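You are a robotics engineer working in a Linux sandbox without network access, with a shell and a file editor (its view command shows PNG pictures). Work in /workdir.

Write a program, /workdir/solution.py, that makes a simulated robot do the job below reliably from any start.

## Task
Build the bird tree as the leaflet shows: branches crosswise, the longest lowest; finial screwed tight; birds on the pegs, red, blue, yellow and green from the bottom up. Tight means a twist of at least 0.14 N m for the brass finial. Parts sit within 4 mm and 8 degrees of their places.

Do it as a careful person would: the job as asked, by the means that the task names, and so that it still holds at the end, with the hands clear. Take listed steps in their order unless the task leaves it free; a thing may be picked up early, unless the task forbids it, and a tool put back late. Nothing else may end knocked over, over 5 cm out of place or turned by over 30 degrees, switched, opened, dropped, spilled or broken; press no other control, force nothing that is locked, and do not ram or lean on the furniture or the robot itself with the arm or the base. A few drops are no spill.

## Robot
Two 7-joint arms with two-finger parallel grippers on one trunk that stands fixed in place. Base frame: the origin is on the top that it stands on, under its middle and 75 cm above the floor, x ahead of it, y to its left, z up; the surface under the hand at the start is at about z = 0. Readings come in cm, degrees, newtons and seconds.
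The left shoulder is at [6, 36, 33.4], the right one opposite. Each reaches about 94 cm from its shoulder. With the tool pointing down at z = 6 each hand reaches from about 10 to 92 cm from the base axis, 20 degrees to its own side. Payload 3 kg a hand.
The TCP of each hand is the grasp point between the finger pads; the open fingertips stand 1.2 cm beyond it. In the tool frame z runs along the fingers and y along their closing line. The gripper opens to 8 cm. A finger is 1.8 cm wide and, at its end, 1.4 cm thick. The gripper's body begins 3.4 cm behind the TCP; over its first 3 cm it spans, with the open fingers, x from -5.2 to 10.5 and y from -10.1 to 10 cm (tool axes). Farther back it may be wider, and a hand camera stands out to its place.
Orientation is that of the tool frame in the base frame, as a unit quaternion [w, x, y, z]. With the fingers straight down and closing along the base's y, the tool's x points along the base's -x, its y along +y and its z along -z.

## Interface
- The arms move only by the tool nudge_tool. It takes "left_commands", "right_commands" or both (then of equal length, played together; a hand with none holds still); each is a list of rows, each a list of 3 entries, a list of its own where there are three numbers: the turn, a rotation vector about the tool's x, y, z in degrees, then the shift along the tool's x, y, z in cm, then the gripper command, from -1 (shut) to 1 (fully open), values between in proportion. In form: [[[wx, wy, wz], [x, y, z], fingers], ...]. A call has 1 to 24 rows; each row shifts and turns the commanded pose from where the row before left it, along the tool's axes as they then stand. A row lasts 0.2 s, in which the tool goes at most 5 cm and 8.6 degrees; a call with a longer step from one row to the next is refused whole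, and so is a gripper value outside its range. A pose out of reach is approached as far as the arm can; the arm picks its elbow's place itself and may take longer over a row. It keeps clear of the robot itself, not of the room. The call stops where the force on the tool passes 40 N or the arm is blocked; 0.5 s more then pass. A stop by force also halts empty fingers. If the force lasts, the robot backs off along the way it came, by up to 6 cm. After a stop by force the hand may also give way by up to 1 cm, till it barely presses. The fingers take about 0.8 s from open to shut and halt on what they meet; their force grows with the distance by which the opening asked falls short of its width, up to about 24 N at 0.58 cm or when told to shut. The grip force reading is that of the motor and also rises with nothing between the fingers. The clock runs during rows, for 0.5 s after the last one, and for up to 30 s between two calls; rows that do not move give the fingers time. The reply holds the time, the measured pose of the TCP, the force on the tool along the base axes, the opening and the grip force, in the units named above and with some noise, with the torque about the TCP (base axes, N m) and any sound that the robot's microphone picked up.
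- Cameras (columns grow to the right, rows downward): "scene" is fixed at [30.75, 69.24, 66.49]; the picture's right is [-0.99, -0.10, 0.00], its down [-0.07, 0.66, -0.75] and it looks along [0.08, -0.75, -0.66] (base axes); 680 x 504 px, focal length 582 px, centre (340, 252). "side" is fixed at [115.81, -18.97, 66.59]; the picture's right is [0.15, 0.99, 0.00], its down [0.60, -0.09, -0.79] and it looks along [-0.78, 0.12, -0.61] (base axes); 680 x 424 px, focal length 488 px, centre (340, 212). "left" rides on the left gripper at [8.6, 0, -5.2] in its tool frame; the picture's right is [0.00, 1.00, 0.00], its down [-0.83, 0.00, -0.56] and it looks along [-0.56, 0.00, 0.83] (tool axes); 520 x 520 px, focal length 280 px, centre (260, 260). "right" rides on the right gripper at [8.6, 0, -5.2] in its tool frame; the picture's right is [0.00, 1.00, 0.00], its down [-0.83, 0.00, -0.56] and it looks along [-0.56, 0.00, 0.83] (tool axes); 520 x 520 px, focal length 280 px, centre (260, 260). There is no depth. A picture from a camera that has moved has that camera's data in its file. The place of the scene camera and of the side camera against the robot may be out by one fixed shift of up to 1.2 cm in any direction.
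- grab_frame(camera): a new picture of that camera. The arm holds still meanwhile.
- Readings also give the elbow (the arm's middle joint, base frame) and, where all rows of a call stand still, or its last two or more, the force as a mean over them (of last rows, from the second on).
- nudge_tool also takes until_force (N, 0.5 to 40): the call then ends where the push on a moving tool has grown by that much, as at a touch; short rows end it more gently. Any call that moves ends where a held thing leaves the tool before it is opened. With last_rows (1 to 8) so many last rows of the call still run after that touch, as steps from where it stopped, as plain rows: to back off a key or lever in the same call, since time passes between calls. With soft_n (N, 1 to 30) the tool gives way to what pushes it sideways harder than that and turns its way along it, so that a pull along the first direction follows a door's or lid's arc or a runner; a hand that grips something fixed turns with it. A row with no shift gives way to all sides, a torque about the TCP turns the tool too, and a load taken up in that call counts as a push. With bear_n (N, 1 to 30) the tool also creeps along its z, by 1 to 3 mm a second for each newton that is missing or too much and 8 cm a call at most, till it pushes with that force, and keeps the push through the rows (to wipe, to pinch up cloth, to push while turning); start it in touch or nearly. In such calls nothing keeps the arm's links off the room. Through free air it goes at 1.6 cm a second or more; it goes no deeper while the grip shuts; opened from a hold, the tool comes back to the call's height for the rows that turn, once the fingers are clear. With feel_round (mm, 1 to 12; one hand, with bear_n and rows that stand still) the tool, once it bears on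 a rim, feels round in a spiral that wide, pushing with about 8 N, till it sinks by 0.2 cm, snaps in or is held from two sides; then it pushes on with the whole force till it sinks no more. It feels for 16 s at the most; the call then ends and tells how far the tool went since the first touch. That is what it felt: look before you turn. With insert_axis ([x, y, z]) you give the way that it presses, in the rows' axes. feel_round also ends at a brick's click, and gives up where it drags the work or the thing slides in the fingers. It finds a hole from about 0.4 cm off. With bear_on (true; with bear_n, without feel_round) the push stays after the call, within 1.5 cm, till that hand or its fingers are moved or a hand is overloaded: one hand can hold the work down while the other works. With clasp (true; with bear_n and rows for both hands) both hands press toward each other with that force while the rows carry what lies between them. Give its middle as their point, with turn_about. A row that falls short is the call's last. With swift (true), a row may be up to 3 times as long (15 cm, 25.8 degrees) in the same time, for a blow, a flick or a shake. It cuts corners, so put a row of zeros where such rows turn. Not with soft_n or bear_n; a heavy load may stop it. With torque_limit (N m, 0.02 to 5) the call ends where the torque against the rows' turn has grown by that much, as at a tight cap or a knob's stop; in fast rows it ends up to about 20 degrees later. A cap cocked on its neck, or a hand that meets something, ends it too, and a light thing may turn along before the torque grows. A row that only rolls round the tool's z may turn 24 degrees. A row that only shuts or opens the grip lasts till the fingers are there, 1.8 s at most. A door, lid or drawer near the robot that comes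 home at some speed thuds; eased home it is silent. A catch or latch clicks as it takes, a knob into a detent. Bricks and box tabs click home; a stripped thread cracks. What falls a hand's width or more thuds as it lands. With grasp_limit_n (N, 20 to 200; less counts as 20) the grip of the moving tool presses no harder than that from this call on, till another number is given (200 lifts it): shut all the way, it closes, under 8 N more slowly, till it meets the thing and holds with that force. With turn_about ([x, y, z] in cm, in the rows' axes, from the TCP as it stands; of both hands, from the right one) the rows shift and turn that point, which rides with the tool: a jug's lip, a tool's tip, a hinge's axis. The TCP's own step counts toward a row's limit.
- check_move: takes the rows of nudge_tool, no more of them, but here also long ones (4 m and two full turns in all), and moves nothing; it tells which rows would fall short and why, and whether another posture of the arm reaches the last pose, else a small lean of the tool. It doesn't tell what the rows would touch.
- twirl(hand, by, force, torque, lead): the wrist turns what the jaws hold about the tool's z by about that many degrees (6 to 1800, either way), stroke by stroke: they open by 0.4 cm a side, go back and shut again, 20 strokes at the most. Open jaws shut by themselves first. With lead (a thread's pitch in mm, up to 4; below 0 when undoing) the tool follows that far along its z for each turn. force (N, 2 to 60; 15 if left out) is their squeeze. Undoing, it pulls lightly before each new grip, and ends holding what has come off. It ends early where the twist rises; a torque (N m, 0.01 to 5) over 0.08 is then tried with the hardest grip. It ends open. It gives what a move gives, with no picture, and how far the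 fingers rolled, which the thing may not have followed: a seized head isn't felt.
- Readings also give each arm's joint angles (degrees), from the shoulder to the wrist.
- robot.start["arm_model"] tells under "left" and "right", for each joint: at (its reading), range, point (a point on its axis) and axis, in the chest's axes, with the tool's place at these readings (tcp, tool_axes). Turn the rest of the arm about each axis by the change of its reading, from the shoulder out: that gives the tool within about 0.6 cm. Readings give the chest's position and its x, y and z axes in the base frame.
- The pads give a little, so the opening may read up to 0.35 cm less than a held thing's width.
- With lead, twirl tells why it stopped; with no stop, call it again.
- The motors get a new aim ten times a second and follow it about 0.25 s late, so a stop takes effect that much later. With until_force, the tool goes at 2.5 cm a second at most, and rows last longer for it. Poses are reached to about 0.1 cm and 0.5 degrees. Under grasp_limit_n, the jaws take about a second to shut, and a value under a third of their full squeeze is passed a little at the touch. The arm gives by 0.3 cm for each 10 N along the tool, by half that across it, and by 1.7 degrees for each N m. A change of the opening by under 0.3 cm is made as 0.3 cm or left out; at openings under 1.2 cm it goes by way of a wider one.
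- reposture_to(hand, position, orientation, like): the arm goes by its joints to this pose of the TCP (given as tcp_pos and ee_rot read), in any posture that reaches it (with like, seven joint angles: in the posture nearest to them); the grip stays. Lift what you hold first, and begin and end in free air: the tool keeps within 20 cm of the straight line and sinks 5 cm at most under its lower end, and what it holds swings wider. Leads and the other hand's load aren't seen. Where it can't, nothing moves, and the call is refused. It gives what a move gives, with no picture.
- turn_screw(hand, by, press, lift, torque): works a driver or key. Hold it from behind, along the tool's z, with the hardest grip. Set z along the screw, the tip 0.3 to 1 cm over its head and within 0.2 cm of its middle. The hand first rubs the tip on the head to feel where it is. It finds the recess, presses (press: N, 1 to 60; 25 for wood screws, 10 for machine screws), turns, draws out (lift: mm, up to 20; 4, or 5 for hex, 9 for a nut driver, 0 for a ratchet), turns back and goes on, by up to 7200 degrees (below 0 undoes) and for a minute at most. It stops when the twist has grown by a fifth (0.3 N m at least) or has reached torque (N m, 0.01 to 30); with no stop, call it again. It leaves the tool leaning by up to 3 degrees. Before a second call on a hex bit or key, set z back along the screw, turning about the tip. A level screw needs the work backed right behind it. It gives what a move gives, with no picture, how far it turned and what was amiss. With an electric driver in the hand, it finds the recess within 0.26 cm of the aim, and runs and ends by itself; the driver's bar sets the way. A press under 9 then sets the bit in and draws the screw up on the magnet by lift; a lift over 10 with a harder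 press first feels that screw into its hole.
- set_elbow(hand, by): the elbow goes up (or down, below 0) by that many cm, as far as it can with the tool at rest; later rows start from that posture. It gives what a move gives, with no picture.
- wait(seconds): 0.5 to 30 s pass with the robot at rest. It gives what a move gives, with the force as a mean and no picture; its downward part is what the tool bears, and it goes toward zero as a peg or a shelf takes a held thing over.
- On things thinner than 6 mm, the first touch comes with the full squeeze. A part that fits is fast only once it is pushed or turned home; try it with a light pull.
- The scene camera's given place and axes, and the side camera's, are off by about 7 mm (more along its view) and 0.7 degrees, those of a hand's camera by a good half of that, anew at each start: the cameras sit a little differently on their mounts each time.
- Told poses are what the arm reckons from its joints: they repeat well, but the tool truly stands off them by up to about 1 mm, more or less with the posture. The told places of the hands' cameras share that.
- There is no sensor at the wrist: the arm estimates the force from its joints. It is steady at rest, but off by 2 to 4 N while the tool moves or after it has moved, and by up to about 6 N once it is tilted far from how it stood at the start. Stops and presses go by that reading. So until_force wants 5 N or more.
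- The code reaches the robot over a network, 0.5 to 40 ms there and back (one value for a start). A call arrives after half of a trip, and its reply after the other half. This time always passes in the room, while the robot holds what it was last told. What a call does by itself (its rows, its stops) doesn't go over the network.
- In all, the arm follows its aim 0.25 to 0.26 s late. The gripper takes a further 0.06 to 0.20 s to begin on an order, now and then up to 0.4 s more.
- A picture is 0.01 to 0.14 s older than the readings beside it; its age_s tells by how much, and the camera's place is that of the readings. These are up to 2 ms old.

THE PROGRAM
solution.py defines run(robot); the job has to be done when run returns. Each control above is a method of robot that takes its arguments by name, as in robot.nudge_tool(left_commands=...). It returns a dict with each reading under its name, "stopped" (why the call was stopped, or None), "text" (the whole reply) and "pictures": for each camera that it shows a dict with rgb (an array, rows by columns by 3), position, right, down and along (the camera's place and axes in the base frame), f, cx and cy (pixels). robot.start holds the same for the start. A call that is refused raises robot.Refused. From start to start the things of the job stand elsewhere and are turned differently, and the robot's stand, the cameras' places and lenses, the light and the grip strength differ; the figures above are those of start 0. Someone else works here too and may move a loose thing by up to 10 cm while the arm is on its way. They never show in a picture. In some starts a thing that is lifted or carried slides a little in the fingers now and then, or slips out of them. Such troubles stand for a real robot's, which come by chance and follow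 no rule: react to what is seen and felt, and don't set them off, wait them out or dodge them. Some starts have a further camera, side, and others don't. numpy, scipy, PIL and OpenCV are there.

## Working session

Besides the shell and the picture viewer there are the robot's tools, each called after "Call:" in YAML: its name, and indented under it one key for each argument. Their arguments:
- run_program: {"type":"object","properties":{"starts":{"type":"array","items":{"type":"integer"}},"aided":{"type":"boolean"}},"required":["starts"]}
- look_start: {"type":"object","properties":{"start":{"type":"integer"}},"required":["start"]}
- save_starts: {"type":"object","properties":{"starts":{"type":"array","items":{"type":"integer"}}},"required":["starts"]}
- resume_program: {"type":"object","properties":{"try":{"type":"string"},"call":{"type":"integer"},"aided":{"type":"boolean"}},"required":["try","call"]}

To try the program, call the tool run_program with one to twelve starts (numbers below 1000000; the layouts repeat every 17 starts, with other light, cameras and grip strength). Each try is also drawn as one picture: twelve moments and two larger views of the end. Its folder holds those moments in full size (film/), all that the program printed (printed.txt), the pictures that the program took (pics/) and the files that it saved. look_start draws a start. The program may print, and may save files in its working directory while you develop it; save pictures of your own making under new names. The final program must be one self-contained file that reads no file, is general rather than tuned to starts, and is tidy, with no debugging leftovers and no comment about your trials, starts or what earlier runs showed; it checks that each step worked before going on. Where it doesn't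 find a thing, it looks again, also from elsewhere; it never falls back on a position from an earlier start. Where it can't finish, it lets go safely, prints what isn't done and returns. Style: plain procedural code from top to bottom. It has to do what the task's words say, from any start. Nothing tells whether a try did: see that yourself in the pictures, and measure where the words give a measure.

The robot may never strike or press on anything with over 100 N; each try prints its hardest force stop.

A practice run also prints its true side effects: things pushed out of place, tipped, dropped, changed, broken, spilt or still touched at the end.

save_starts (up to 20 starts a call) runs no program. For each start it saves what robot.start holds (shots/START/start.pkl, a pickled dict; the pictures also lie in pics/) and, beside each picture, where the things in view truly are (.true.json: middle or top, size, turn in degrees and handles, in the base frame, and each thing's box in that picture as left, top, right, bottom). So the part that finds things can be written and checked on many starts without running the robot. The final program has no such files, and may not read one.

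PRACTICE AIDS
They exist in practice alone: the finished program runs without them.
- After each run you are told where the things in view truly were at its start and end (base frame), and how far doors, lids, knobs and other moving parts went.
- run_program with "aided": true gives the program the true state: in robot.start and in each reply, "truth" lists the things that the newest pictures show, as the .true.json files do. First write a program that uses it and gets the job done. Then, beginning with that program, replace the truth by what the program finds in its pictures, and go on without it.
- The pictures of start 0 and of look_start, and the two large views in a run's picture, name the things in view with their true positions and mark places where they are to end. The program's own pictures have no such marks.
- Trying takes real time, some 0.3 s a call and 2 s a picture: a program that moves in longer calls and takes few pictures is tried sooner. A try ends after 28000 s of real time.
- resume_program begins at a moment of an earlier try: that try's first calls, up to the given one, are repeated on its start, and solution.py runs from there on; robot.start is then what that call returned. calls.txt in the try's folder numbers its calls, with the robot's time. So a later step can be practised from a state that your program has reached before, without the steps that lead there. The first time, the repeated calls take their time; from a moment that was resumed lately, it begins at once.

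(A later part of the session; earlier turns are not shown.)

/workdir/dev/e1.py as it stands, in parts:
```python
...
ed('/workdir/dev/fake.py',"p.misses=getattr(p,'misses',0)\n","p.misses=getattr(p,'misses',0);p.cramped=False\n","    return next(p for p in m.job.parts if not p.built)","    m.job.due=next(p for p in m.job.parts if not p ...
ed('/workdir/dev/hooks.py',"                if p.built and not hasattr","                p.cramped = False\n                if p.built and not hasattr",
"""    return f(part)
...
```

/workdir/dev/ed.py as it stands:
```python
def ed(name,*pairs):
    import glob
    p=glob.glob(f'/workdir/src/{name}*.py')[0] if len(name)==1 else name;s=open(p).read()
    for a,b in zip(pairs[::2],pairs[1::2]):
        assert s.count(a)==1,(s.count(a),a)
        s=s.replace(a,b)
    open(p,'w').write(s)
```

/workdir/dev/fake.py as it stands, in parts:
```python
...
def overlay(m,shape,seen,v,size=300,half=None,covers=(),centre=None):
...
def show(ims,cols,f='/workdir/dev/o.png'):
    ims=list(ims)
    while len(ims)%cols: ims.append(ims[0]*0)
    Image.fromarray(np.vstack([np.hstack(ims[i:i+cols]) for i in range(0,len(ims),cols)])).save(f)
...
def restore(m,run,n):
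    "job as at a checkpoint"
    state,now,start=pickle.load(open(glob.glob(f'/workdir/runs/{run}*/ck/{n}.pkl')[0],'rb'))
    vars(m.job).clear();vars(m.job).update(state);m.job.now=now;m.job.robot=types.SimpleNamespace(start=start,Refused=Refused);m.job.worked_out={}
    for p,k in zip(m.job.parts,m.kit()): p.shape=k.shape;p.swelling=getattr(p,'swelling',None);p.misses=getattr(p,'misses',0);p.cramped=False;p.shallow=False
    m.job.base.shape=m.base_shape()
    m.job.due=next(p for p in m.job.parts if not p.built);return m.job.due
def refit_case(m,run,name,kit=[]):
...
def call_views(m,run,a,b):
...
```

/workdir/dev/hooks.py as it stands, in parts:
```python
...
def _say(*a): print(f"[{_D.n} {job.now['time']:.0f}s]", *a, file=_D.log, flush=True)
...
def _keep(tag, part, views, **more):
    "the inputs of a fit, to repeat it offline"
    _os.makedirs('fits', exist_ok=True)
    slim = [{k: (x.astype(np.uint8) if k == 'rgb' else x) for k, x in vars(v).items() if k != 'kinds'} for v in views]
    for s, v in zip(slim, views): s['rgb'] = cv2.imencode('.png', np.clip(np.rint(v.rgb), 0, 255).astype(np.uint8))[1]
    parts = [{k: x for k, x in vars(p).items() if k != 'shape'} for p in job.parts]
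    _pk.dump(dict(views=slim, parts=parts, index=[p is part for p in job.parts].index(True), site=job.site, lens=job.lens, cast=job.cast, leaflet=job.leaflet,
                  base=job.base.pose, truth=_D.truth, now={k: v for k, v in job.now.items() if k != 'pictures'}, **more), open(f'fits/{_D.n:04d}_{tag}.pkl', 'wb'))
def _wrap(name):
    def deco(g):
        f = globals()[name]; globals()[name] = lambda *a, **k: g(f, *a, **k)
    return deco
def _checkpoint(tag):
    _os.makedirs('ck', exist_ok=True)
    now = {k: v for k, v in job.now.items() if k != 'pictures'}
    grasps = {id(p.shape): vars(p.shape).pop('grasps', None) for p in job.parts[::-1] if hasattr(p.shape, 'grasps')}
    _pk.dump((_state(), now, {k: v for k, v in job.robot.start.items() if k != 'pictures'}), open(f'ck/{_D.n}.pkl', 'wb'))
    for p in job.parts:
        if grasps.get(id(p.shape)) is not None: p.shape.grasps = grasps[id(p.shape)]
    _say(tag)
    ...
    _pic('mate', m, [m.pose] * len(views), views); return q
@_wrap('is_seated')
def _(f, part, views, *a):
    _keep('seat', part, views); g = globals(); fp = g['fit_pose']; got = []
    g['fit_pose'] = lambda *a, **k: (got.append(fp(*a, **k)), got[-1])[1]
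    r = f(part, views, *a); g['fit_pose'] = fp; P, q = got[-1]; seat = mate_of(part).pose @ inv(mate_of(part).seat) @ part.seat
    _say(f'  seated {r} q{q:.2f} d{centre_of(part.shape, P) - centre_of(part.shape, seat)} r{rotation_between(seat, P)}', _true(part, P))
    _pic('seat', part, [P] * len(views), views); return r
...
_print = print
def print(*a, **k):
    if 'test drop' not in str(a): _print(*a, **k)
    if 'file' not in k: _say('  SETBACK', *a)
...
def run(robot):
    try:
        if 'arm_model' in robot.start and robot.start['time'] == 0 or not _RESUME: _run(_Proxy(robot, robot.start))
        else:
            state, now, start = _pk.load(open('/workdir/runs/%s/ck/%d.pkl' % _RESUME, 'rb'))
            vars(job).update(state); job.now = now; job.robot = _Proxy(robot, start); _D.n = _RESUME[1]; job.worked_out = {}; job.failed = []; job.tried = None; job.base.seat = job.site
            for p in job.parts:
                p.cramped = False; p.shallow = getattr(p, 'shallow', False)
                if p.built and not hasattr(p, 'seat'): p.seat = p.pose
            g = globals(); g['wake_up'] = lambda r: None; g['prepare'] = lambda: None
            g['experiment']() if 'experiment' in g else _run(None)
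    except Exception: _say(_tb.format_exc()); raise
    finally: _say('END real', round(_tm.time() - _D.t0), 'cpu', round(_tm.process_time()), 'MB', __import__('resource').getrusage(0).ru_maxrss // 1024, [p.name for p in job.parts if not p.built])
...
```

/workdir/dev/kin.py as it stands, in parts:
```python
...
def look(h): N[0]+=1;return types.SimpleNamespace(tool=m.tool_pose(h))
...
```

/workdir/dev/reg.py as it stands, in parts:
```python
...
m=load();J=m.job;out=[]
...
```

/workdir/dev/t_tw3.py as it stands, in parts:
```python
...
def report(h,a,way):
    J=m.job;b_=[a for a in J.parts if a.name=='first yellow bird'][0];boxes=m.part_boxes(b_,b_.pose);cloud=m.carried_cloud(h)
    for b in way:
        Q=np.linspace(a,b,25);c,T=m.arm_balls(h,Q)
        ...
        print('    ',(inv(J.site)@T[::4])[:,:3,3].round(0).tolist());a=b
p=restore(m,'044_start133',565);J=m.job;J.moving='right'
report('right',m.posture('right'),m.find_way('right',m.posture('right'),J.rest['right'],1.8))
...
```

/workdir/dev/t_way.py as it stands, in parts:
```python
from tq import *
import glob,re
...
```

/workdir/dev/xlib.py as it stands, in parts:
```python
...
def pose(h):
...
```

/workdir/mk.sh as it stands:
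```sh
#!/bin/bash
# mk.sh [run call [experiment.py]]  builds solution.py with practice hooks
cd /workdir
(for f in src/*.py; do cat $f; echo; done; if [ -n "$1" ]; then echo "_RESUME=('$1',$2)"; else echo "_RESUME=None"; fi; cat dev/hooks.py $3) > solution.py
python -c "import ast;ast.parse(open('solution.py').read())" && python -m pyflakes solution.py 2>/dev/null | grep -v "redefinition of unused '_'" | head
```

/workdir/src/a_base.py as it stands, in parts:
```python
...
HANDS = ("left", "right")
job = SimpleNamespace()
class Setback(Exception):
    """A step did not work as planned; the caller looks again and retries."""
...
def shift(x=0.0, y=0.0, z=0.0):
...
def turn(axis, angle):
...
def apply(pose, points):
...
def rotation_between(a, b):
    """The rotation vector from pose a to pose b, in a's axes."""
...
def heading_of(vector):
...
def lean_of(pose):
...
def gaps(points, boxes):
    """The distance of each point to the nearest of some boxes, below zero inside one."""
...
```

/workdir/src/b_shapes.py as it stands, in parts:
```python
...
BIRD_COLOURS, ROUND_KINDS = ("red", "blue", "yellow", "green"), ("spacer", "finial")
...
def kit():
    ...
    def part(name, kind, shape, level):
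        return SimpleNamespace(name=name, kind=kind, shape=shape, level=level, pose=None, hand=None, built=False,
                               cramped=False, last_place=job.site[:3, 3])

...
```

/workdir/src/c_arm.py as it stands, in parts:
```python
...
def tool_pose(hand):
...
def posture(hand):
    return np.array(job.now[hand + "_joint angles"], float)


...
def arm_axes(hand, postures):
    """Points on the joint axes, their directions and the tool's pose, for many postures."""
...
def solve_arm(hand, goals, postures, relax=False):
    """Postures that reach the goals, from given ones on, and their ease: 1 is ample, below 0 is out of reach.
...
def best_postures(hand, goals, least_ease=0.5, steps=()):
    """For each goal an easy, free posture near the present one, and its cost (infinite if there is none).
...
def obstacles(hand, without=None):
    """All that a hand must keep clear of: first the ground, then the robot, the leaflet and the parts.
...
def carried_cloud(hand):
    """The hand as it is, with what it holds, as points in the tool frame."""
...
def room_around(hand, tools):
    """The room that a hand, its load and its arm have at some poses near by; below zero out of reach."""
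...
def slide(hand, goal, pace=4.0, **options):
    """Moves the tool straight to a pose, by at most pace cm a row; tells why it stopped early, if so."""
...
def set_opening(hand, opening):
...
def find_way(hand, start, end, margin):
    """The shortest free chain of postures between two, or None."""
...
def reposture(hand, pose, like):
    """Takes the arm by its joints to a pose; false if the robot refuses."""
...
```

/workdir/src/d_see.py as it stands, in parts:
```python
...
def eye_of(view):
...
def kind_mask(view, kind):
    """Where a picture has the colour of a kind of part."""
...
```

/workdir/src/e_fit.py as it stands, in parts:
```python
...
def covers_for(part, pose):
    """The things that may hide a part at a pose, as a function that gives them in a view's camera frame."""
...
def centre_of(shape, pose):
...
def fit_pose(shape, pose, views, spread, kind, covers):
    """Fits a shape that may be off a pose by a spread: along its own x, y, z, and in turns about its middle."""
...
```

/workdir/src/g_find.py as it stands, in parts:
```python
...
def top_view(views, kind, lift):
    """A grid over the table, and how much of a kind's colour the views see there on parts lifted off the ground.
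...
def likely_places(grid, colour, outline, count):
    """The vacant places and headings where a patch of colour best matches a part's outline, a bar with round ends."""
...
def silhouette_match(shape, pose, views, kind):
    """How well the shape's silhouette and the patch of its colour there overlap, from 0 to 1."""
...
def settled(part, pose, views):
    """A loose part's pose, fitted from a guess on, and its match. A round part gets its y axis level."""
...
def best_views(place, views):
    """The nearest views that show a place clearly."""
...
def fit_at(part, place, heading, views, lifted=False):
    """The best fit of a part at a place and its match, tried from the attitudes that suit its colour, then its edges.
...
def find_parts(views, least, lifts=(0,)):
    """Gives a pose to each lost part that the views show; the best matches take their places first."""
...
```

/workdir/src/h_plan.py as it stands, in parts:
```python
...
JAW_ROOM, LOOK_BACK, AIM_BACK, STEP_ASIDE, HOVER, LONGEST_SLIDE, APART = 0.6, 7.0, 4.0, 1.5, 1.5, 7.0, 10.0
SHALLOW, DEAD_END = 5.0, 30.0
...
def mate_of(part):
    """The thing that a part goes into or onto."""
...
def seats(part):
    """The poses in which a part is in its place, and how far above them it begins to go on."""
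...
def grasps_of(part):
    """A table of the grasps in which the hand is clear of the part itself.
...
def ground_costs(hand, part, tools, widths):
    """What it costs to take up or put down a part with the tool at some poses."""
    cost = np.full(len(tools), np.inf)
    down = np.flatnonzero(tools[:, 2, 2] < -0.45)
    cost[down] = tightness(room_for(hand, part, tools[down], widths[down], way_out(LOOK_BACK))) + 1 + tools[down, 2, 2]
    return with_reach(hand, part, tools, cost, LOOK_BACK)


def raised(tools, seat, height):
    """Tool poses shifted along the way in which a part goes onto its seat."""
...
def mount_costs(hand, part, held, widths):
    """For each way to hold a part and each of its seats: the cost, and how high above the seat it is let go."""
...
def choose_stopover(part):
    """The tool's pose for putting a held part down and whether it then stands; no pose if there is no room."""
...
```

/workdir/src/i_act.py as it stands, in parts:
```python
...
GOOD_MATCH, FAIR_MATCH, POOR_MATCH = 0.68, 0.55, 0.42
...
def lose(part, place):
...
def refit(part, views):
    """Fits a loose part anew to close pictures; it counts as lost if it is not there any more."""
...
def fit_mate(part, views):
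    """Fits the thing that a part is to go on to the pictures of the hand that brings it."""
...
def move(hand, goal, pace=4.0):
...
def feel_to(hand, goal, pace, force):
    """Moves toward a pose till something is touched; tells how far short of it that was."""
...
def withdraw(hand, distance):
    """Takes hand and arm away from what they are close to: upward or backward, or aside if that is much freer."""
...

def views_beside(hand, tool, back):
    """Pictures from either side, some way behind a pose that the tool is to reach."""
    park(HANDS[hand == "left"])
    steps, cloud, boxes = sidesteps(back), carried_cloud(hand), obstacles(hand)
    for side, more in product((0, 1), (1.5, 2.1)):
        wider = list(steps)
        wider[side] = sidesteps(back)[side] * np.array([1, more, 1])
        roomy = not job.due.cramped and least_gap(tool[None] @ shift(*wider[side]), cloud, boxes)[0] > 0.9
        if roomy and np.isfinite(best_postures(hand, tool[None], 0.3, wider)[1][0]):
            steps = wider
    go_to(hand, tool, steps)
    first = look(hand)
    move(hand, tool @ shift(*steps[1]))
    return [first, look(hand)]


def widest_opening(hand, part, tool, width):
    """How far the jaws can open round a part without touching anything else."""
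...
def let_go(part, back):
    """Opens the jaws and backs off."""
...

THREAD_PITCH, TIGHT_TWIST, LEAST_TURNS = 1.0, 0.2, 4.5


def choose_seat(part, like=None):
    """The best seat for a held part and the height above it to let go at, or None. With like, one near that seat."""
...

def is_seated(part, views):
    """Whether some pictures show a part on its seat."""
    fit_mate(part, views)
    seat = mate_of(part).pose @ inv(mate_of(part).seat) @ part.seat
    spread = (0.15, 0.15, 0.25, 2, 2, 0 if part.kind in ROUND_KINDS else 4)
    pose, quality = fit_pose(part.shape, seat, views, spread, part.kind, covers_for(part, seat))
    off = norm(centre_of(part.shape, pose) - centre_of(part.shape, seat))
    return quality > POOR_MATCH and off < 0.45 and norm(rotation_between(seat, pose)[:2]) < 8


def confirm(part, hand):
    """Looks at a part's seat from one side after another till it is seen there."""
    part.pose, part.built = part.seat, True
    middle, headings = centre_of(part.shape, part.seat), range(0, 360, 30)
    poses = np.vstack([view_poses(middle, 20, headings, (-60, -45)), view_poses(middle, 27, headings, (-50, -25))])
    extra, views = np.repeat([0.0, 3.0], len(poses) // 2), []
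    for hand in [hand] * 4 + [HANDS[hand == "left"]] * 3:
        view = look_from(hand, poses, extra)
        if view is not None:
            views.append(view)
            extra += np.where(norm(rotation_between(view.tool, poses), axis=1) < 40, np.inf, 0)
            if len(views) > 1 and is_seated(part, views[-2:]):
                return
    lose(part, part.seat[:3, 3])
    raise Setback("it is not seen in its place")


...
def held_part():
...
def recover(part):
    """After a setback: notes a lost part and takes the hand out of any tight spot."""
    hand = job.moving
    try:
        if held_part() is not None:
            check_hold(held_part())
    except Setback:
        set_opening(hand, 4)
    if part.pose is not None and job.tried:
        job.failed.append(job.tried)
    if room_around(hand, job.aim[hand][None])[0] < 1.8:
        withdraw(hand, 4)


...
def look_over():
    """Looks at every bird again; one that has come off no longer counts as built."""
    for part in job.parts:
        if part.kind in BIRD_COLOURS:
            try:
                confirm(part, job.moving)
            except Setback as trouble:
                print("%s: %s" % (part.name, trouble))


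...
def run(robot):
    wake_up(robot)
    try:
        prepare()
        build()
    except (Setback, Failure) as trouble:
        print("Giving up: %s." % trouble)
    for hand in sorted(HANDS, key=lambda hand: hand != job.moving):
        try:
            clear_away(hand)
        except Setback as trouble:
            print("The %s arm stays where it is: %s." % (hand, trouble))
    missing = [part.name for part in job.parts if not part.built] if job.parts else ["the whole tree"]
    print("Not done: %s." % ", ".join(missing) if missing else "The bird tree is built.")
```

```bash
cd /workdir/dev; cat >> t_tw3.py <<'EOF'
print('put down')
p=restore(m,'044_start133',576);h=p.hand;J=m.job
tool,up=m.choose_stopover(p);steps=[(0,0,-4)]
end,cost=m.best_postures(h,tool[None],0,steps);goal=tool@m.shift(*steps[0]);end=m.solve_arm(h,goal[None],end)[0][0]
report(h,m.posture(h),m.find_way(h,m.posture(h),end,1.8))
back=m.solve_arm(h,(tool@m.shift(z=-7))[None],[end])[0][0];down=m.solve_arm(h,(tool)[None],[end])[0][0]
report(h,down,[back])
p=restore(m,'044_start133',593);J=m.job;P=m.posture(h);p.hand=None;p.pose=m.tool_pose(h)@p.in_hand;p.pose[2,3]=1.2
v=call_views(m,'044_start133',586,586)[0];J.now[h+'_width']=4.5
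end=m.solve_arm(h,v.tool[None],[P])[0][0];J.now[h+'_joint angles']=back
report(h,back,m.find_way(h,back,end,1.8))
EOF
OMP_NUM_THREADS=1 python t_tw3.py | sed -n '/put down/,$p'; cat x_one.py; grep -n "left the tool" ../runs/04*/log.txt | grep reposture | cut -c1-80
```

```text
put down
left [ 34.  14.  13. 151.  61.  18.  -6.] [ 32.  14.   5. 144.  22.  31.  -6.] hand gap 14.22 at step 17 [ -2.   -10.2  -10.88] arm 17.6 (np.int64(24), np.int64(9))
     [[-19.0, 24.0, 5.0], [-18.0, 24.0, 6.0], [-17.0, 24.0, 6.0], [-16.0, 24.0, 7.0], [-15.0, 24.0, 7.0], [-14.0, 25.0, 7.0], [-13.0, 26.0, 8.0]]
left [ 32.  14.   5. 144.  22.  31.  -6.] [ 40.  27.   1. 121. -19.  44.   8.] hand gap 4.15 at step 24 [ -4.4   -4.4  -14.13] arm 5.5 (np.int64(24), np.int64(9))
     [[-13.0, 26.0, 8.0], [-12.0, 24.0, 8.0], [-10.0, 23.0, 8.0], [-9.0, 22.0, 8.0], [-7.0, 22.0, 8.0], [-6.0, 21.0, 8.0], [-4.0, 20.0, 8.0]]
left [ 39.  31.  -0. 121. -21.  39.   9.] [ 40.  24.   1. 120. -18.  48.   7.] hand gap 4.02 at step 13 [ -4.4   -4.4  -14.13] arm 4.5 (np.int64(0), np.int64(9))
     [[-4.0, 21.0, 4.0], [-4.0, 21.0, 5.0], [-4.0, 21.0, 7.0], [-4.0, 20.0, 8.0], [-4.0, 20.0, 9.0], [-4.0, 20.0, 10.0], [-4.0, 19.0, 11.0]]
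left [ 40.  24.   1. 120. -18.  48.   7.] [  2.  20.  30. 151. -13. -12.  -8.] hand gap 4.16 at step 0 [ -4.4   -4.4  -11.33] arm 7.0 (np.int64(0), np.int64(9))
     [[-4.0, 19.0, 11.0], [-4.0, 20.0, 9.0], [-5.0, 20.0, 8.0], [-6.0, 20.0, 8.0], [-6.0, 21.0, 8.0], [-7.0, 22.0, 9.0], [-8.0, 23.0, 10.0]]

def experiment():
    part = next(p for p in job.parts if not p.built)
    install(part)
    print('installed', part.name)
../runs/040_start117/log.txt:111:[240 387s]    ! reposture_to stopped (left hand
../runs/040_start118/log.txt:252:[470 896s]    ! reposture_to stopped (right han
../runs/044_start123/log.txt:9:[71 115s]    ! reposture_to stopped (right hand):
../runs/044_start123/log.txt:211:[407 602s]    ! reposture_to stopped (right han
```

```bash
cd /workdir; cat > dev/x_leg.py <<'EOF'

def experiment():
    part = held_part(); job.due = part; hand = part.hand
    bird = [a for a in job.parts if a.name == 'first yellow bird'][0]
    g = globals(); rp = g['reposture']
    def logged(hand, pose, like):
        a, t = posture(hand), job.now['time']
        r = rp(hand, pose, like)
        _print('leg', a, '\n like', like, '\n got', posture(hand), 'took', job.now['time'] - t, '\n', [l[:200] for l in job.now['text'].split('\n') if not l.startswith(('left_', 'right_', 'chest', 'time'))])
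        return r
    g['reposture'] = logged
    seat, drop = choose_seat(part); poses, entry = seats(part)
    views = views_beside(hand, raised(seat @ inv(part.in_hand), poses[0], entry + HOVER), AIM_BACK)
    P, q = fit_pose(bird.shape, bird.seat, views, (0.2, 0.2, 0.3, 3, 3, 6), bird.kind, covers_for(bird, bird.seat))
    _print('bird', q, rotation_between(bird.seat, P))
EOF
./mk.sh 044_start133 593 dev/x_leg.py
```

```text
(no output)
```

Call:
resume_program:
  try: "044_start133"
  call: 593

```text
start 133: the program ran to its end; ended at 1109 s after 5 calls; force stops 0; side effects: tree bird green1 is still touched; picture: runs/045_start133/film.png
truly, at the start (base frame, cm): square tree stem middle [41.7, -44.0, 2.5], turned -102.0 degrees; wooden spacer middle [59.4, -3.7, 2.8], turned -9.0 degrees; perching bird middle [45.8, -0.9, 3.1], turned 85.0 degrees; perching bird middle [52.1, 7.3, 3.1], turned -45.0 degrees; perching bird middle [49.5, 21.6, 3.1], turned 121.0 degrees; wooden spacer middle [63.8, 7.3, 2.8], turned 98.0 degrees; long branch middle [52.3, -41.5, 2.2], turned 90.0 degrees; perching bird middle [70.2, -3.2, 1.9], turned -140.0 degrees; longest branch middle [47.0, -47.0, 2.2], turned 90.0 degrees; wooden spacer middle [63.4, 17.5, 2.8], turned -11.0 degrees; perching bird middle [70.8, 2.5, 1.9], turned -75.0 degrees; perching bird middle [56.4, 19.7, 3.1], turned -127.0 degrees; perching bird middle [33.0, 7.0, 1.6], turned -83.0 degrees; wooden spacer middle [62.8, 24.6, 2.8], turned 155.0 degrees; shortest branch middle [65.3, -30.7, 2.2], turned -59.0 degrees; perching bird middle [71.1, -13.7, 1.6], turned 97.0 degrees
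truly, at the end (base frame, cm): square tree stem middle [52.5, -17.0, 11.8], turned 89.0 degrees; wooden spacer middle [52.5, -17.0, 5.6], turned -39.0 degrees; perching bird middle [52.4, -6.7, 10.0], turned 90.0 degrees; perching bird middle [51.9, -27.3, 10.0], turned 91.0 degrees; perching bird middle [43.3, -16.6, 14.2], turned 90.0 degrees; wooden spacer middle [52.5, -17.0, 18.1], turned 66.0 degrees; long branch middle [52.5, -17.0, 12.3], turned -3.0 degrees; perching bird middle [60.9, -17.4, 14.2], turned 89.0 degrees; longest branch middle [52.5, -17.0, 8.1], turned -91.0 degrees; wooden spacer middle [52.5, -17.0, 9.8], turned 44.0 degrees; perching bird middle [51.9, -23.3, 18.4], turned 90.0 degrees; perching bird middle [52.3, -10.7, 18.4], turned 98.0 degrees; perching bird middle [43.5, -19.1, 27.6], turned 90.0 degrees; wooden spacer middle [52.6, -17.0, 14.0], turned 99.0 degrees; shortest branch middle [52.6, -17.0, 20.8], turned -1.0 degrees; perching bird middle [57.1, -17.1, 22.3], turned 90.0 degrees
leg [ 15.7  29.2  16.3 143.8  -7.4 -17.7 -14.5] 
 like [ 53.3  -10.37   7.74 133.91 -81.73  37.45 -70.44] 
 got [ 50.4 -10.4  10.7 133.9 -81.5  37.2 -70.5] took 4.400000000000091 
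 []
leg [ 50.4 -10.4  10.7 133.9 -81.5  37.2 -70.5] 
 like [  50.8     9.09    4.79  126.08 -102.8    35.07  -50.7 ] 
 got [  46.6    9.1    9.2  126.2 -103.3   35.6  -50.7] took 1.2999999999999545 
 []
bird 0.6918741830856452 [0.41 0.75 5.97]
```

```bash
cd /workdir; ls runs | tail -n 3; cat > dev/x_leg.py <<'EOF'

def experiment():
    part = held_part(); job.due = part; hand = part.hand
    bird = [a for a in job.parts if a.name == 'first yellow bird'][0]
    g = globals(); rp = g['reposture']
    def pieces(hand, pose, like):
        a = posture(hand)
        for via in np.linspace(a, like, 9)[1:-1]:
            rp(hand, arm_axes(hand, via[None])[2][0], via)
        return rp(hand, pose, like)
    g['reposture'] = pieces
    seat, drop = choose_seat(part); poses, entry = seats(part)
    views = views_beside(hand, raised(seat @ inv(part.in_hand), poses[0], entry + HOVER), AIM_BACK)
    P, q = fit_pose(bird.shape, bird.seat, views, (0.2, 0.2, 0.3, 3, 3, 6), bird.kind, covers_for(bird, bird.seat))
    _print('bird', q, rotation_between(bird.seat, P))
EOF
./mk.sh 044_start133 593 dev/x_leg.py
```

```text
044_start132
044_start133
045_start133
```

Call:
resume_program:
  try: "044_start133"
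  call: 593

```text
start 133: the program ran to its end; ended at 1119 s after 19 calls; force stops 0; side effects: tree bird green1 is still touched; picture: runs/046_start133/film.png
truly, at the start (base frame, cm): square tree stem middle [41.7, -44.0, 2.5], turned -102.0 degrees; wooden spacer middle [59.4, -3.7, 2.8], turned -9.0 degrees; perching bird middle [45.8, -0.9, 3.1], turned 85.0 degrees; perching bird middle [52.1, 7.3, 3.1], turned -45.0 degrees; perching bird middle [49.5, 21.6, 3.1], turned 121.0 degrees; wooden spacer middle [63.8, 7.3, 2.8], turned 98.0 degrees; long branch middle [52.3, -41.5, 2.2], turned 90.0 degrees; perching bird middle [70.2, -3.2, 1.9], turned -140.0 degrees; longest branch middle [47.0, -47.0, 2.2], turned 90.0 degrees; wooden spacer middle [63.4, 17.5, 2.8], turned -11.0 degrees; perching bird middle [70.8, 2.5, 1.9], turned -75.0 degrees; perching bird middle [56.4, 19.7, 3.1], turned -127.0 degrees; perching bird middle [33.0, 7.0, 1.6], turned -83.0 degrees; wooden spacer middle [62.8, 24.6, 2.8], turned 155.0 degrees; shortest branch middle [65.3, -30.7, 2.2], turned -59.0 degrees; perching bird middle [71.1, -13.7, 1.6], turned 97.0 degrees
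truly, at the end (base frame, cm): wooden spacer middle [52.5, -17.0, 5.6], turned -39.0 degrees; perching bird middle [52.4, -6.7, 10.0], turned 90.0 degrees; perching bird middle [51.9, -27.3, 10.0], turned 91.0 degrees; perching bird middle [43.3, -16.6, 14.2], turned 90.0 degrees; wooden spacer middle [52.5, -17.0, 18.1], turned 66.0 degrees; long branch middle [52.5, -17.0, 12.3], turned -3.0 degrees; perching bird middle [60.9, -17.4, 14.2], turned 89.0 degrees; longest branch middle [52.5, -17.0, 8.1], turned -91.0 degrees; wooden spacer middle [52.5, -17.0, 9.8], turned 44.0 degrees; perching bird middle [51.9, -23.3, 18.4], turned 90.0 degrees; perching bird middle [52.3, -10.6, 18.4], turned 91.0 degrees; perching bird middle [43.6, -19.1, 27.6], turned 90.0 degrees; wooden spacer middle [52.6, -17.0, 14.0], turned 99.0 degrees; shortest branch middle [52.6, -17.0, 20.8], turned -1.0 degrees; perching bird middle [57.1, -17.1, 22.3], turned 90.0 degrees; short branch middle [52.5, -17.0, 16.5], turned 88.0 degrees
bird 0.6804610762604493 [ 0.13  1.14 -1.39]
```

```bash
cd /workdir/dev; cat ed.py; grep -n "def strides\|def straighten\|inset" ../src/*.py; cat > /tmp/e2.py <<'EOF'
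from ed import ed
ed('c', '''def go_part_way(hand, stop):''', '''def strides(hand, stop):
    """Postures on the straight way to one, closer together near things, since over a long leg the arm may stray."""
    postures = np.linspace(posture(hand), stop, 41)
    points = apply(arm_axes(hand, postures)[2], carried_cloud(hand)[1])
    longest = np.maximum(2.5 * gaps(points[1:], obstacles(hand)).min(1), 12)
    share = np.cumsum(norm(np.diff(points, axis=0), axis=2).max(1) / longest)
    return postures[1 + np.searchsorted(share, np.linspace(0, share[-1], int(share[-1]) + 2)[1:-1])]


def go_part_way(hand, stop):''',
'''        refusals = 0
''', '''        for via in strides(hand, stop):
            reposture(hand, arm_axes(hand, via[None])[2][0], via)
        refusals = 0
''')
ed('g', '''GRID_STEP = 0.4


def ground_height(points):
    """The height of the table, the board or the base under some points."""
    x, y, _ = np.moveaxis(np.abs(apply(inv(job.site), points)), -1, 0)
''', '''GRID_STEP, EDGE_DOUBT = 0.4, 0.45


def ground_height(points, inset=0.0):
    """The height of the table, the board or the base under some points, with their edges drawn in by an inset."""
    x, y, _ = np.moveaxis(np.abs(apply(inv(job.site), points)) + inset, -1, 0)
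''',
'''    height = clearance(shape, pose)
''', '''    height = min(clearance(shape, pose), clearance(shape, pose, EDGE_DOUBT), key=abs)
''',
'''def clearance(shape, poses):''', '''def clearance(shape, poses, inset=0.0):''',
'''ground_height(corners)).min(-1)''', '''ground_height(corners, inset)).min(-1)''',
'''    """The poses of a shape that is turned in some ways, some lifts off the ground, its middle over some points."""
''', '''    """The poses of a shape that is turned in some ways, some lifts off the ground, its middle over some points.

    One that barely reaches over an edge is taken to rest beside it.
    """
''',
'''    poses[..., 2, 3] -= clearance(shape, poses)''', '''    poses[..., 2, 3] -= clearance(shape, poses, EDGE_DOUBT)''',
'''[max(clearance(shape, pose), 0) if''', '''[max(clearance(shape, pose, EDGE_DOUBT), 0) if''')
ed('h', '''    """Clear places on the board, well apart from each other, the roomiest first."""''',
'''    """Clear places on the board, well apart from each other; first the roomy ones a short way from the part."""''',
'''    merit = np.where(room > 4, np.minimum(room, 11) - norm(spots[:, :2] - (48, 0), axis=1) / 7, -np.inf)
''', '''    far = norm(spots[:, :2] - (48, 0), axis=1) + norm(spots - part.pose[:3, 3], axis=1)
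    merit = np.where(room > 4, np.minimum(room, 11) - far / 7, -np.inf)
''')
EOF
PYTHONPATH=. python /tmp/e2.py; cat > t_rim.py <<'EOF'
from tq import *
restore(m,'044_start124',248)
p,V,D=refit_case(m,'044_start124','0253_refit')
print(m.settled(p,p.pose,V)[1])
P,q=m.fit_at(p,m.centre_of(p.shape,p.pose),0,V);print(q,P[:3,3],m.lean_of(P))
p.pose=None
for a,b in ((254,264),(265,288)):
    p.pose=None;vs=call_views(m,'044_start124',a,b);m.find_parts(vs,0.55,(0,1.2));print(p.pose[:3,3],m.settled(p,p.pose,m.best_views(p.pose[:3,3],vs))[1])
EOF
OMP_NUM_THREADS=1 python t_rim.py; cat reg.py | head -40
```

```text
def ed(name,*pairs):
    import glob
    p=glob.glob(f'/workdir/src/{name}*.py')[0] if len(name)==1 else name;s=open(p).read()
    for a,b in zip(pairs[::2],pairs[1::2]):
        assert s.count(a)==1,(s.count(a),a)
        s=s.replace(a,b)
    open(p,'w').write(s)
0.4824266676470003
0.6097518185445487 [37.58 18.04  0.  ] 0.0
[37.61 17.99  0.  ] 0.5702236558615658
from fake import *
import hashlib
m=load();J=m.job;out=[]
def H(*a): out.append(hashlib.md5(b''.join(np.nan_to_num(np.asarray(x,float),posinf=1e9).round(4).__add__(0.0).tobytes() for x in a)).hexdigest()[:4])
for run,n in (('016_start34',466),('019_start38',503),('019_start40',59)):
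    p=restore(m,run,n);J.failed=[]
    if n==59:
        for q in J.parts[:3]+J.parts[9:11]: G=m.grasps_of(q);H(G.taken,G.held,G.width,G.cost)
        H(*[b[0] for b in m.furniture(J.site)],*m.attitudes('red',3,[0]),m.view_poses(np.ones(3),3,[1,2],[3]))
    m.next_to_take(p);h,g=m.choose_grasp(p,m.HANDS);H(g.held,m.seats(p)[0])
    p.hand,p.in_hand,p.width=h,np.linalg.inv(g.held),g.width;H(m.choose_stopover(p)[0],*m.mount_costs(h,p,g.held[None],np.array([g.width])),m.trial_seats(p,m.seats(p)[0][0]))
for n in ('0662_mate',):
    p,V,D=refit_case(m,'019_start39',n);H(m.fit_mate(p,V),m.fit_in_hand(p,V),p.in_hand,m.branch_sag(p,m.seats(p)[0][0],V[0]),m.seats(J.parts[4])[0])
for n in ('0495_refit','0064_refit'):
    p,V,D=refit_case(m,'019_start36',n);H(*m.settled(p,p.pose,V))
print(*out)Traceback (most recent call last):
  File "/workdir/dev/t_rim.py", line 8, in <module>
    p.pose=None;vs=call_views(m,'044_start124',a,b);m.find_parts(vs,0.55,(0,1.2));print(p.pose[:3,3],m.settled(p,p.pose,m.best_views(p.pose[:3,3],vs))[1])
                                                                                        ~~~~~~^^^^^^
TypeError: 'NoneType' object is not subscriptable
```

```bash
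cd /workdir/dev; grep -h "refit spacer" ../runs/0{35,40,44}_start*/log.txt | sed 's/.*q\([0-9.]*\)\/\([0-9.]*\).*/\2/' | sort -n | head -20 | tr '\n' ' '; echo; for k in finial bird branch stem; do grep -h "refit.*$k" ../runs/0{35,40,44}_start*/log.txt | sed 's/.*q\([0-9.]*\)\/\([0-9.]*\).*/\2/' | sort -n | head -16 | tr '\n' ' '; echo $k; done; cat > t_rim.py <<'EOF'
from tq import *
restore(m,'044_start124',248)
p,V,D=refit_case(m,'044_start124','0253_refit')
P,q=m.fit_at(p,m.centre_of(p.shape,p.pose),0,V);ims=[]
for vs in (V,m.best_views(P[:3,3],call_views(m,'044_start124',254,264)),m.best_views(P[:3,3],call_views(m,'044_start124',265,288))):
    Q,q=m.settled(p,P,vs);s=m.silhouette_match(p.shape,Q,vs,'spacer');print(q,s,q*q/s)
    for v in vs[:2]:
        seen=inv(m.eye_of(v))@Q;ims.append(overlay(m,p.shape,seen,v,200,4))
        w=m.SimpleNamespace(**{**vars(v),'rgb':np.repeat(m.kind_mask(v,'spacer')[...,None],3,2).astype(np.float32)*160});ims.append(overlay(m,p.shape,seen,w,200,4))
show(ims,6)
EOF
OMP_NUM_THREADS=1 python t_rim.py
```

```text
0.11 0.48 0.65 0.66 0.66 0.67 0.68 0.69 0.69 0.69 0.70 0.70 0.70 0.70 0.70 0.71 0.71 0.71 0.71 0.72 
0.67 0.67 0.75 0.76 0.77 0.77 0.78 0.80 0.81 0.81 0.81 0.81 0.81 0.81 0.82 0.82 finial
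0.00 0.00 0.28 0.47 0.62 0.64 0.66 0.66 0.67 0.67 0.67 0.68 0.68 0.69 0.69 0.69 bird
0.28 0.43 0.49 0.63 0.64 0.64 0.65 0.65 0.65 0.66 0.68 0.68 0.70 0.70 0.71 0.71 branch
0.71 0.73 0.74 0.74 0.75 0.75 0.75 0.76 0.77 0.78 0.78 0.79 0.79 0.79 0.79 0.79 stem
0.6083846178496213 0.6889001392228832 0.5372793851566913
0.5702461164203977 0.697914597815293 0.4659318408161548
0.7207307936830581 0.6777713957495692 0.7664131006716965
```

View /workdir/dev/o.png

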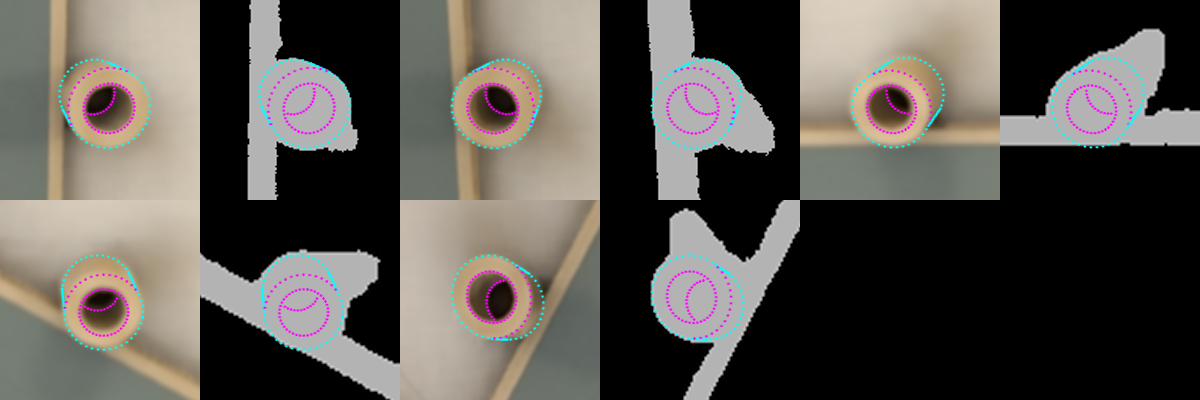

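```bash
cd /workdir/dev; cat > /tmp/e3.py <<'EOF'
from ed import ed
ed('g', '''    """How high a shape floats above the ground in some poses."""
    corners = apply(poses, shape.corners[::len(shape.corners) // 150 + 1])
    return (corners[..., 2] - ground_height(corners, inset)).min(-1)
''', '''    """How high a shape floats above the ground in some poses; a small one that stands does so under its middle."""
    corners, feet = apply(poses, shape.corners[::len(shape.corners) // 150 + 1]), poses[..., :3, 3]
    stands = (lean_of(poses) < 0.1) & (shape.outline[0] == 0)
    return np.where(stands, feet[..., 2] - ground_height(feet), (corners[..., 2] - ground_height(corners, inset)).min(-1))
''')
ed('g', '''    stands = (lean_of(poses) < 0.1) & (shape.outline[0] == 0)
    return np.where(stands, feet[..., 2] - ground_height(feet), (corners[..., 2] - ground_height(corners, inset)).min(-1))
''', '''    lowest = (corners[..., 2] - ground_height(corners, inset)).min(-1)
    return np.where((lean_of(poses) < 0.1) & (shape.outline[0] == 0), feet[..., 2] - ground_height(feet), lowest)
''')
EOF
PYTHONPATH=. python /tmp/e3.py; cat > t_rim.py <<'EOF'
from tq import *
restore(m,'044_start124',248)
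p,V,D=refit_case(m,'044_start124','0253_refit')
P,q=m.fit_at(p,m.centre_of(p.shape,p.pose),0,V);print(q,P[:3,3],m.lean_of(P))
for a,b in ((254,264),(265,288),(289,328),(10,58)):
    p.pose=None;vs=call_views(m,'044_start124',a,b);m.find_parts(vs,0.55,(0,1.2))
    print(None if p.pose is None else (p.pose[:3,3],m.settled(p,p.pose,m.best_views(p.pose[:3,3],vs))[1]))
EOF
OMP_NUM_THREADS=1 python t_rim.py
cat > t_refits.py <<'EOF'
# all kept refits of some runs with the present code against the backup's
from tq import *
import glob,types
old=types.ModuleType('old')
for f in sorted(glob.glob('/workdir/dev/src_bak7/*.py')): exec(compile(open(f).read(),f,'exec'),old.__dict__)
n=0
for d in sorted(glob.glob(f'/workdir/runs/{sys.argv[1]}_start*')):
    run=d.split('/')[-1]
    for f in sorted(glob.glob(d+'/fits/*refit.pkl')):
        name=f.split('/')[-1][:-4];R=[]
        for mod in (old,m):
            p,V,D=refit_case(mod,run,name)
            c=(inv(mod.job.site)@p.pose)[:3,3]
            if not(10<abs(c[0])<17.5 or 41<abs(c[1])<48): break
            mod.refit(p,V);R.append(p.pose)
        else:
            n+=1
            if (R[0] is None)!=(R[1] is None) or R[0] is not None and (np.abs(R[0]-R[1])[:3,3].max()>0.08 or np.linalg.norm(m.rotation_between(*R))>3):
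                print(run,name,p.name,[None if r is None else ((inv(m.job.site)@r)[:3,3],round(float(m.lean_of(r))),round(float(m.settled(p,r,V)[1]),2)) for r in R],flush=True)
print(n,'compared')
EOF
(OMP_NUM_THREADS=1 timeout 550 python t_refits.py 044 > /tmp/r44.txt 2>&1 & OMP_NUM_THREADS=1 timeout 550 python t_refits.py 040 > /tmp/r40.txt 2>&1; wait); cat /tmp/r44.txt /tmp/r40.txt
```

```text
Traceback (most recent call last):
  File "/workdir/dev/t_refits.py", line 15, in <module>
    mod.refit(p,V);R.append(p.pose)
    ~~~~~~~~~^^^^^
  File "/workdir/src/i_act.py", line 21, in refit
    fit = settled(part, part.pose, views)
  File "/workdir/src/g_find.py", line 146, in settled
    return moved(pose, (0, 0, -height if abs(height) < 0.3 else 0)), quality
           ~~~~~^^^^^^^^^^^^^^^^^^^^^^^^^^^^^^^^^^^^^^^^^^^^^^^^^^^
  File "/workdir/src/a_base.py", line 54, in moved
    return shift(*offset) @ pose
           ~~~~~^^^^^^^^^
  File "/workdir/src/a_base.py", line 34, in shift
    pose[:3, 3] = x, y, z
    ~~~~^^^^^^^
ValueError: setting an array element with a sequence. The requested array would exceed the maximum number of dimension of 1.
Traceback (most recent call last):
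  File "/workdir/dev/t_refits.py", line 15, in <module>
    mod.refit(p,V);R.append(p.pose)
    ~~~~~~~~~^^^^^
  File "/workdir/src/i_act.py", line 21, in refit
    fit = settled(part, part.pose, views)
  File "/workdir/src/g_find.py", line 146, in settled
    return moved(pose, (0, 0, -height if abs(height) < 0.3 else 0)), quality
           ~~~~~^^^^^^^^^^^^^^^^^^^^^^^^^^^^^^^^^^^^^^^^^^^^^^^^^^^
  File "/workdir/src/a_base.py", line 54, in moved
    return shift(*offset) @ pose
           ~~~~~^^^^^^^^^
  File "/workdir/src/a_base.py", line 34, in shift
    pose[:3, 3] = x, y, z
    ~~~~^^^^^^^
ValueError: setting an array element with a sequence. The requested array would exceed the maximum number of dimension of 1.Traceback (most recent call last):
  File "/workdir/dev/t_rim.py", line 4, in <module>
    P,q=m.fit_at(p,m.centre_of(p.shape,p.pose),0,V);print(q,P[:3,3],m.lean_of(P))
        ~~~~~~~~^^^^^^^^^^^^^^^^^^^^^^^^^^^^^^^^^^^
  File "/workdir/src/g_find.py", line 197, in fit_at
    fits += [settled(part, pose, views) for pose in poses[:tries]]
             ~~~~~~~^^^^^^^^^^^^^^^^^^^
  File "/workdir/src/g_find.py", line 146, in settled
    return moved(pose, (0, 0, -height if abs(height) < 0.3 else 0)), quality
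           ~~~~~^^^^^^^^^^^^^^^^^^^^^^^^^^^^^^^^^^^^^^^^^^^^^^^^^^^
  File "/workdir/src/a_base.py", line 54, in moved
    return shift(*offset) @ pose
           ~~~~~^^^^^^^^^
  File "/workdir/src/a_base.py", line 34, in shift
    pose[:3, 3] = x, y, z
    ~~~~^^^^^^^
ValueError: setting an array element with a sequence. The requested array would exceed the maximum number of dimension of 1.
```

```bash
cd /workdir/dev; cat > /tmp/e4.py <<'EOF'
from ed import ed
ed('g', '''    corners, feet = apply(poses, shape.corners[::len(shape.corners) // 150 + 1]), poses[..., :3, 3]
    lowest = (corners[..., 2] - ground_height(corners, inset)).min(-1)
    return np.where((lean_of(poses) < 0.1) & (shape.outline[0] == 0), feet[..., 2] - ground_height(feet), lowest)
''', '''    corners, foot = apply(poses, shape.corners[::len(shape.corners) // 150 + 1]), poses[..., None, :3, 3]
    stands = (lean_of(poses) < 0.1)[..., None] & (shape.outline[0] == 0)
    return (corners[..., 2] - np.where(stands, ground_height(foot), ground_height(corners, inset))).min(-1)
''')
EOF
PYTHONPATH=. python /tmp/e4.py; OMP_NUM_THREADS=1 python t_rim.py; (OMP_NUM_THREADS=1 timeout 500 python t_refits.py 044 > /tmp/r44.txt 2>&1 & OMP_NUM_THREADS=1 timeout 500 python t_refits.py 040 > /tmp/r40.txt 2>&1; wait); cat /tmp/r44.txt /tmp/r40.txt | sed 's/array//g'
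```

```text
0.6097518185445487 [37.58 18.04  0.  ] 0.0
(array([37.61, 17.99,  0.  ]), np.float64(0.5702236558615658))
None
(array([37.52, 17.99,  0.  ]), np.float64(0.6038059653476605))
(array([67.38, 12.28,  1.48]), np.float64(0.804910506132935))
044_start124 0253_refit spacer 4 [None, (([-14.84,  35.09,   0.  ]), 0, 0.61)]
044_start130 0094_refit spacer 1 [(([16.78, 26.  ,  1.34]), 89, 0.74), (([16.78, 26.  ,  1.48]), 89, 0.74)]
99 compared
040_start121 0388_refit second green bird [(([-14.92,  25.51,   0.15]), 0, 0.72), (([-14.92,  25.51,   0.  ]), 0, 0.73)]
122 compared
```

```bash
cd /workdir/dev; cat > t_rim2.py <<'EOF'
from tq import *
restore(m,'044_start124',248)
p,V,D=refit_case(m,'044_start124','0253_refit');p.pose=None
vs=call_views(m,'044_start124',265,288);J=m.job
s=m.settled
def st(part,pose,views):
    r=s(part,pose,views);print('    ',(inv(J.site)@pose)[:3,3],round(float(m.lean_of(pose))),'->',(inv(J.site)@r[0])[:3,3],round(float(m.lean_of(r[0]))),round(r[1],2));return r
m.settled=st
for lift in (0,1.2):
  for place,h in m.likely_places(*m.top_view(vs,'spacer',lift),p.shape.outline,3):
    c=m.apply(inv(J.site),place[None])[0];print(lift,c)
    if abs(c[1]-35)<3 and c[0]<0: m.fit_at(p,place,h,vs,lift>0)
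EOF
OMP_NUM_THREADS=1 python t_rim2.py
```

```text
0 [-14.4  35.2   1.4]
0 [-6.4 44.   2.6]
0 [-12.8 -33.2   2.6]
1.2 [-14.4  35.6   2.6]
1.2 [-6.4 44.   3.8]
1.2 [-12.4  42.4   3.8]
```

```bash
cd /workdir/dev; cat > /tmp/e5.py <<'EOF'
from ed import ed
ed('i', '''def is_seated(part, views):
    """Whether some pictures show a part on its seat."""
    fit_mate(part, views)
    seat = mate_of(part).pose @ inv(mate_of(part).seat) @ part.seat
    spread = (0.15, 0.15, 0.25, 2, 2, 0 if part.kind in ROUND_KINDS else 4)
    pose, quality = fit_pose(part.shape, seat, views, spread, part.kind, covers_for(part, seat))
    off = norm(centre_of(part.shape, pose) - centre_of(part.shape, seat))
    return quality > POOR_MATCH and off < 0.45 and norm(rotation_between(seat, pose)[:2]) < 8


def confirm(part, hand):
    """Looks at a part's seat from one side after another till it is seen there."""
''', '''def pose_on_seat(part, views):
    """The pose in which some pictures show a part on its seat, or None if they do not."""
    fit_mate(part, views)
    seat = mate_of(part).pose @ inv(mate_of(part).seat) @ part.seat
    spread, covers = (0.15, 0.15, 0.25, 2, 2, 0 if part.kind in ROUND_KINDS else 4), covers_for(part, seat)
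    pose, quality = fit_pose(part.shape, seat, views, spread, part.kind, covers)
    for twist in (-18, 18, -36, 36) * (part.kind in BIRD_COLOURS):
        other, better = fit_pose(part.shape, seat @ turn("z", twist), views, spread, part.kind, covers)
        if better > quality + 0.05:
            pose, quality = other, better
    off = norm(centre_of(part.shape, pose) - centre_of(part.shape, seat))
    return pose if quality > POOR_MATCH and off < 0.45 and norm(rotation_between(seat, pose)[:2]) < 8 else None


def find_on_seat(part, hand):
    """Looks at a part's seat from one side after another till it is seen there; gives the pose that it has."""
''',
'''            if len(views) > 1 and is_seated(part, views[-2:]):
                return
    lose(part, part.seat[:3, 3])
    raise Setback("it is not seen in its place")
''', '''            pose = pose_on_seat(part, views[-2:]) if len(views) > 1 else None
            if pose is not None:
                return pose
    lose(part, part.seat[:3, 3])
    raise Setback("it is not seen in its place")


def twist_of(pose):
    """How far a bird is turned off the way in which it should look."""
    return heading_of((inv(job.site) @ pose)[:, 0])


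def straighten(bird, pose):
    """Takes hold of a bird on its peg and turns it till it looks ahead."""
    grasps = grasps_of(bird)[grasps_of(bird).cost < SHALLOW]
    peg = norm((seats(bird)[0] - pose)[:, :3, 3], axis=1).argmin()
    cost = np.array([mount_costs(hand, bird, grasps.held, grasps.width)[0][:, peg] + grasps.cost for hand in HANDS])
    if np.isinf(cost.min()):
        raise Setback("there is no room to turn it")
    hand, grasp = HANDS[cost.min(1).argmin()], grasps[cost.min(0).argmin()]
    set_opening(hand, widest_opening(hand, bird, pose @ grasp.held, grasp.width))
    pose = pose_on_seat(bird, views_beside(hand, pose @ grasp.held, AIM_BACK))
    if pose is None:
        raise Setback("it is not seen well enough to turn it")
    if abs(twist_of(pose)) > ASKEW / 2:
        move(hand, pose @ grasp.held @ shift(z=-AIM_BACK))
        if feel_to(hand, pose @ grasp.held, 0.3, 5) > 0.35:
            raise Setback("the hand met something on its way")
        set_opening(hand, 0)
        bird.hand, bird.width, bird.in_hand = hand, grasp.width, inv(grasp.held)
        slide(hand, pose @ turn("z", -twist_of(pose)) @ grasp.held)
        let_go(bird, AIM_BACK)


def confirm(part):
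    """Makes sure that a part is in its place; a bird that sits askew on its peg is turned."""
    for tries_left in (2, 1, 0):
        pose = find_on_seat(part, job.moving)
        part.askew = part.kind in BIRD_COLOURS and abs(twist_of(pose)) > ASKEW
        if not part.askew or not tries_left:
            return
        try:
            straighten(part, pose)
        except Setback as trouble:
            print("%s: %s" % (part.name, trouble))
            make_room(job.moving)
''',
'''    confirm(part, hand)
    return True''', '''    confirm(part)
    return True''',
'''                confirm(part, job.moving)''', '''                confirm(part)''',
'''THREAD_PITCH, TIGHT_TWIST, LEAST_TURNS = 1.0, 0.2, 4.5
''', '''THREAD_PITCH, TIGHT_TWIST, LEAST_TURNS, ASKEW = 1.0, 0.2, 4.5, 5.5
''',
'''    if room_around(hand, job.aim[hand][None])[0] < 1.8:
        withdraw(hand, 4)
''', '''    make_room(hand)
''',
'''def views_beside(hand, tool, back):''', '''def make_room(hand):
    if room_around(hand, job.aim[hand][None])[0] < 1.8:
        withdraw(hand, 4)


def views_beside(hand, tool, back):''',
'''    missing = [part.name for part in job.parts if not part.built] if job.parts else ["the whole tree"]
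''', '''    missing = [part.name for part in job.parts if not part.built or part.askew] if job.parts else ["the whole tree"]
''')
ed('b', '''cramped=False, last_place''', '''askew=False, cramped=False, last_place''')
ed('/workdir/dev/hooks.py', '''@_wrap('is_seated')
def _(f, part, views, *a):
    _keep('seat', part, views); g = globals(); fp = g['fit_pose']; got = []
    g['fit_pose'] = lambda *a, **k: (got.append(fp(*a, **k)), got[-1])[1]
    r = f(part, views, *a); g['fit_pose'] = fp; P, q = got[-1]; seat = mate_of(part).pose @ inv(mate_of(part).seat) @ part.seat
    _say(f'  seated {r} q{q:.2f}''', '''@_wrap('straighten')
def _(f, part, pose):
    _checkpoint(f'  STRAIGHTEN {part.name} {twist_of(pose):.1f}'); return f(part, pose)
@_wrap('pose_on_seat')
def _(f, part, views, *a):
    _keep('seat', part, views); g = globals(); fp = g['fit_pose']; got = []
    g['fit_pose'] = lambda *a, **k: (got.append(fp(*a, **k)), got[-1])[1]
    r = f(part, views, *a); g['fit_pose'] = fp; P, q = next((x for x in got if x[0] is r), got[1]); seat = mate_of(part).pose @ inv(mate_of(part).seat) @ part.seat
    _say(f'  seated {r is not None} tw{twist_of(P):.1f} q{q:.2f}''',
'''p.cramped = False; p.shallow''', '''p.cramped = p.askew = False; p.shallow''')
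EOF
PYTHONPATH=. python /tmp/e5.py; cat > t_seat.py <<'EOF'
from tq import *
import glob
out=[];t=time.time()
for d in sorted(glob.glob(f'/workdir/runs/{sys.argv[1]}_start*')):
    run=d.split('/')[-1]
    for f in sorted(glob.glob(d+'/fits/*seat.pkl'))[9:]:
        name=f.split('/')[-1][:-4]
        p,V,D=refit_case(m,run,name)
        if p.kind not in m.BIRD_COLOURS: continue
        P=m.pose_on_seat(p,V)
        if P is None: print(run,name,'none');continue
        out.append(m.twist_of(P))
        if abs(out[-1])>3.5: print(run,name,p.name,round(out[-1],1),flush=True)
print(len(out),np.mean(out),np.std(out),time.time()-t)
EOF
(OMP_NUM_THREADS=1 timeout 550 python t_seat.py 044 > /tmp/r44.txt 2>&1 & OMP_NUM_THREADS=1 timeout 550 python t_seat.py 040 > /tmp/r40.txt 2>&1; wait); cat /tmp/r44.txt /tmp/r40.txt
```

```text
044_start132 0705_seat first green bird -3.7
044_start133 0636_seat first yellow bird 9.0
160 0.20103626502269467 1.20564657223374 88.16603493690491
040_start110 0477_seat none
040_start111 0562_seat first green bird -4.0
040_start111 0644_seat first green bird -3.7
040_start113 0446_seat none
040_start118 0670_seat second green bird -5.6
040_start118 0706_seat second green bird -4.8
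191 0.10023554340256535 1.0137907095641403 106.82686281204224
```

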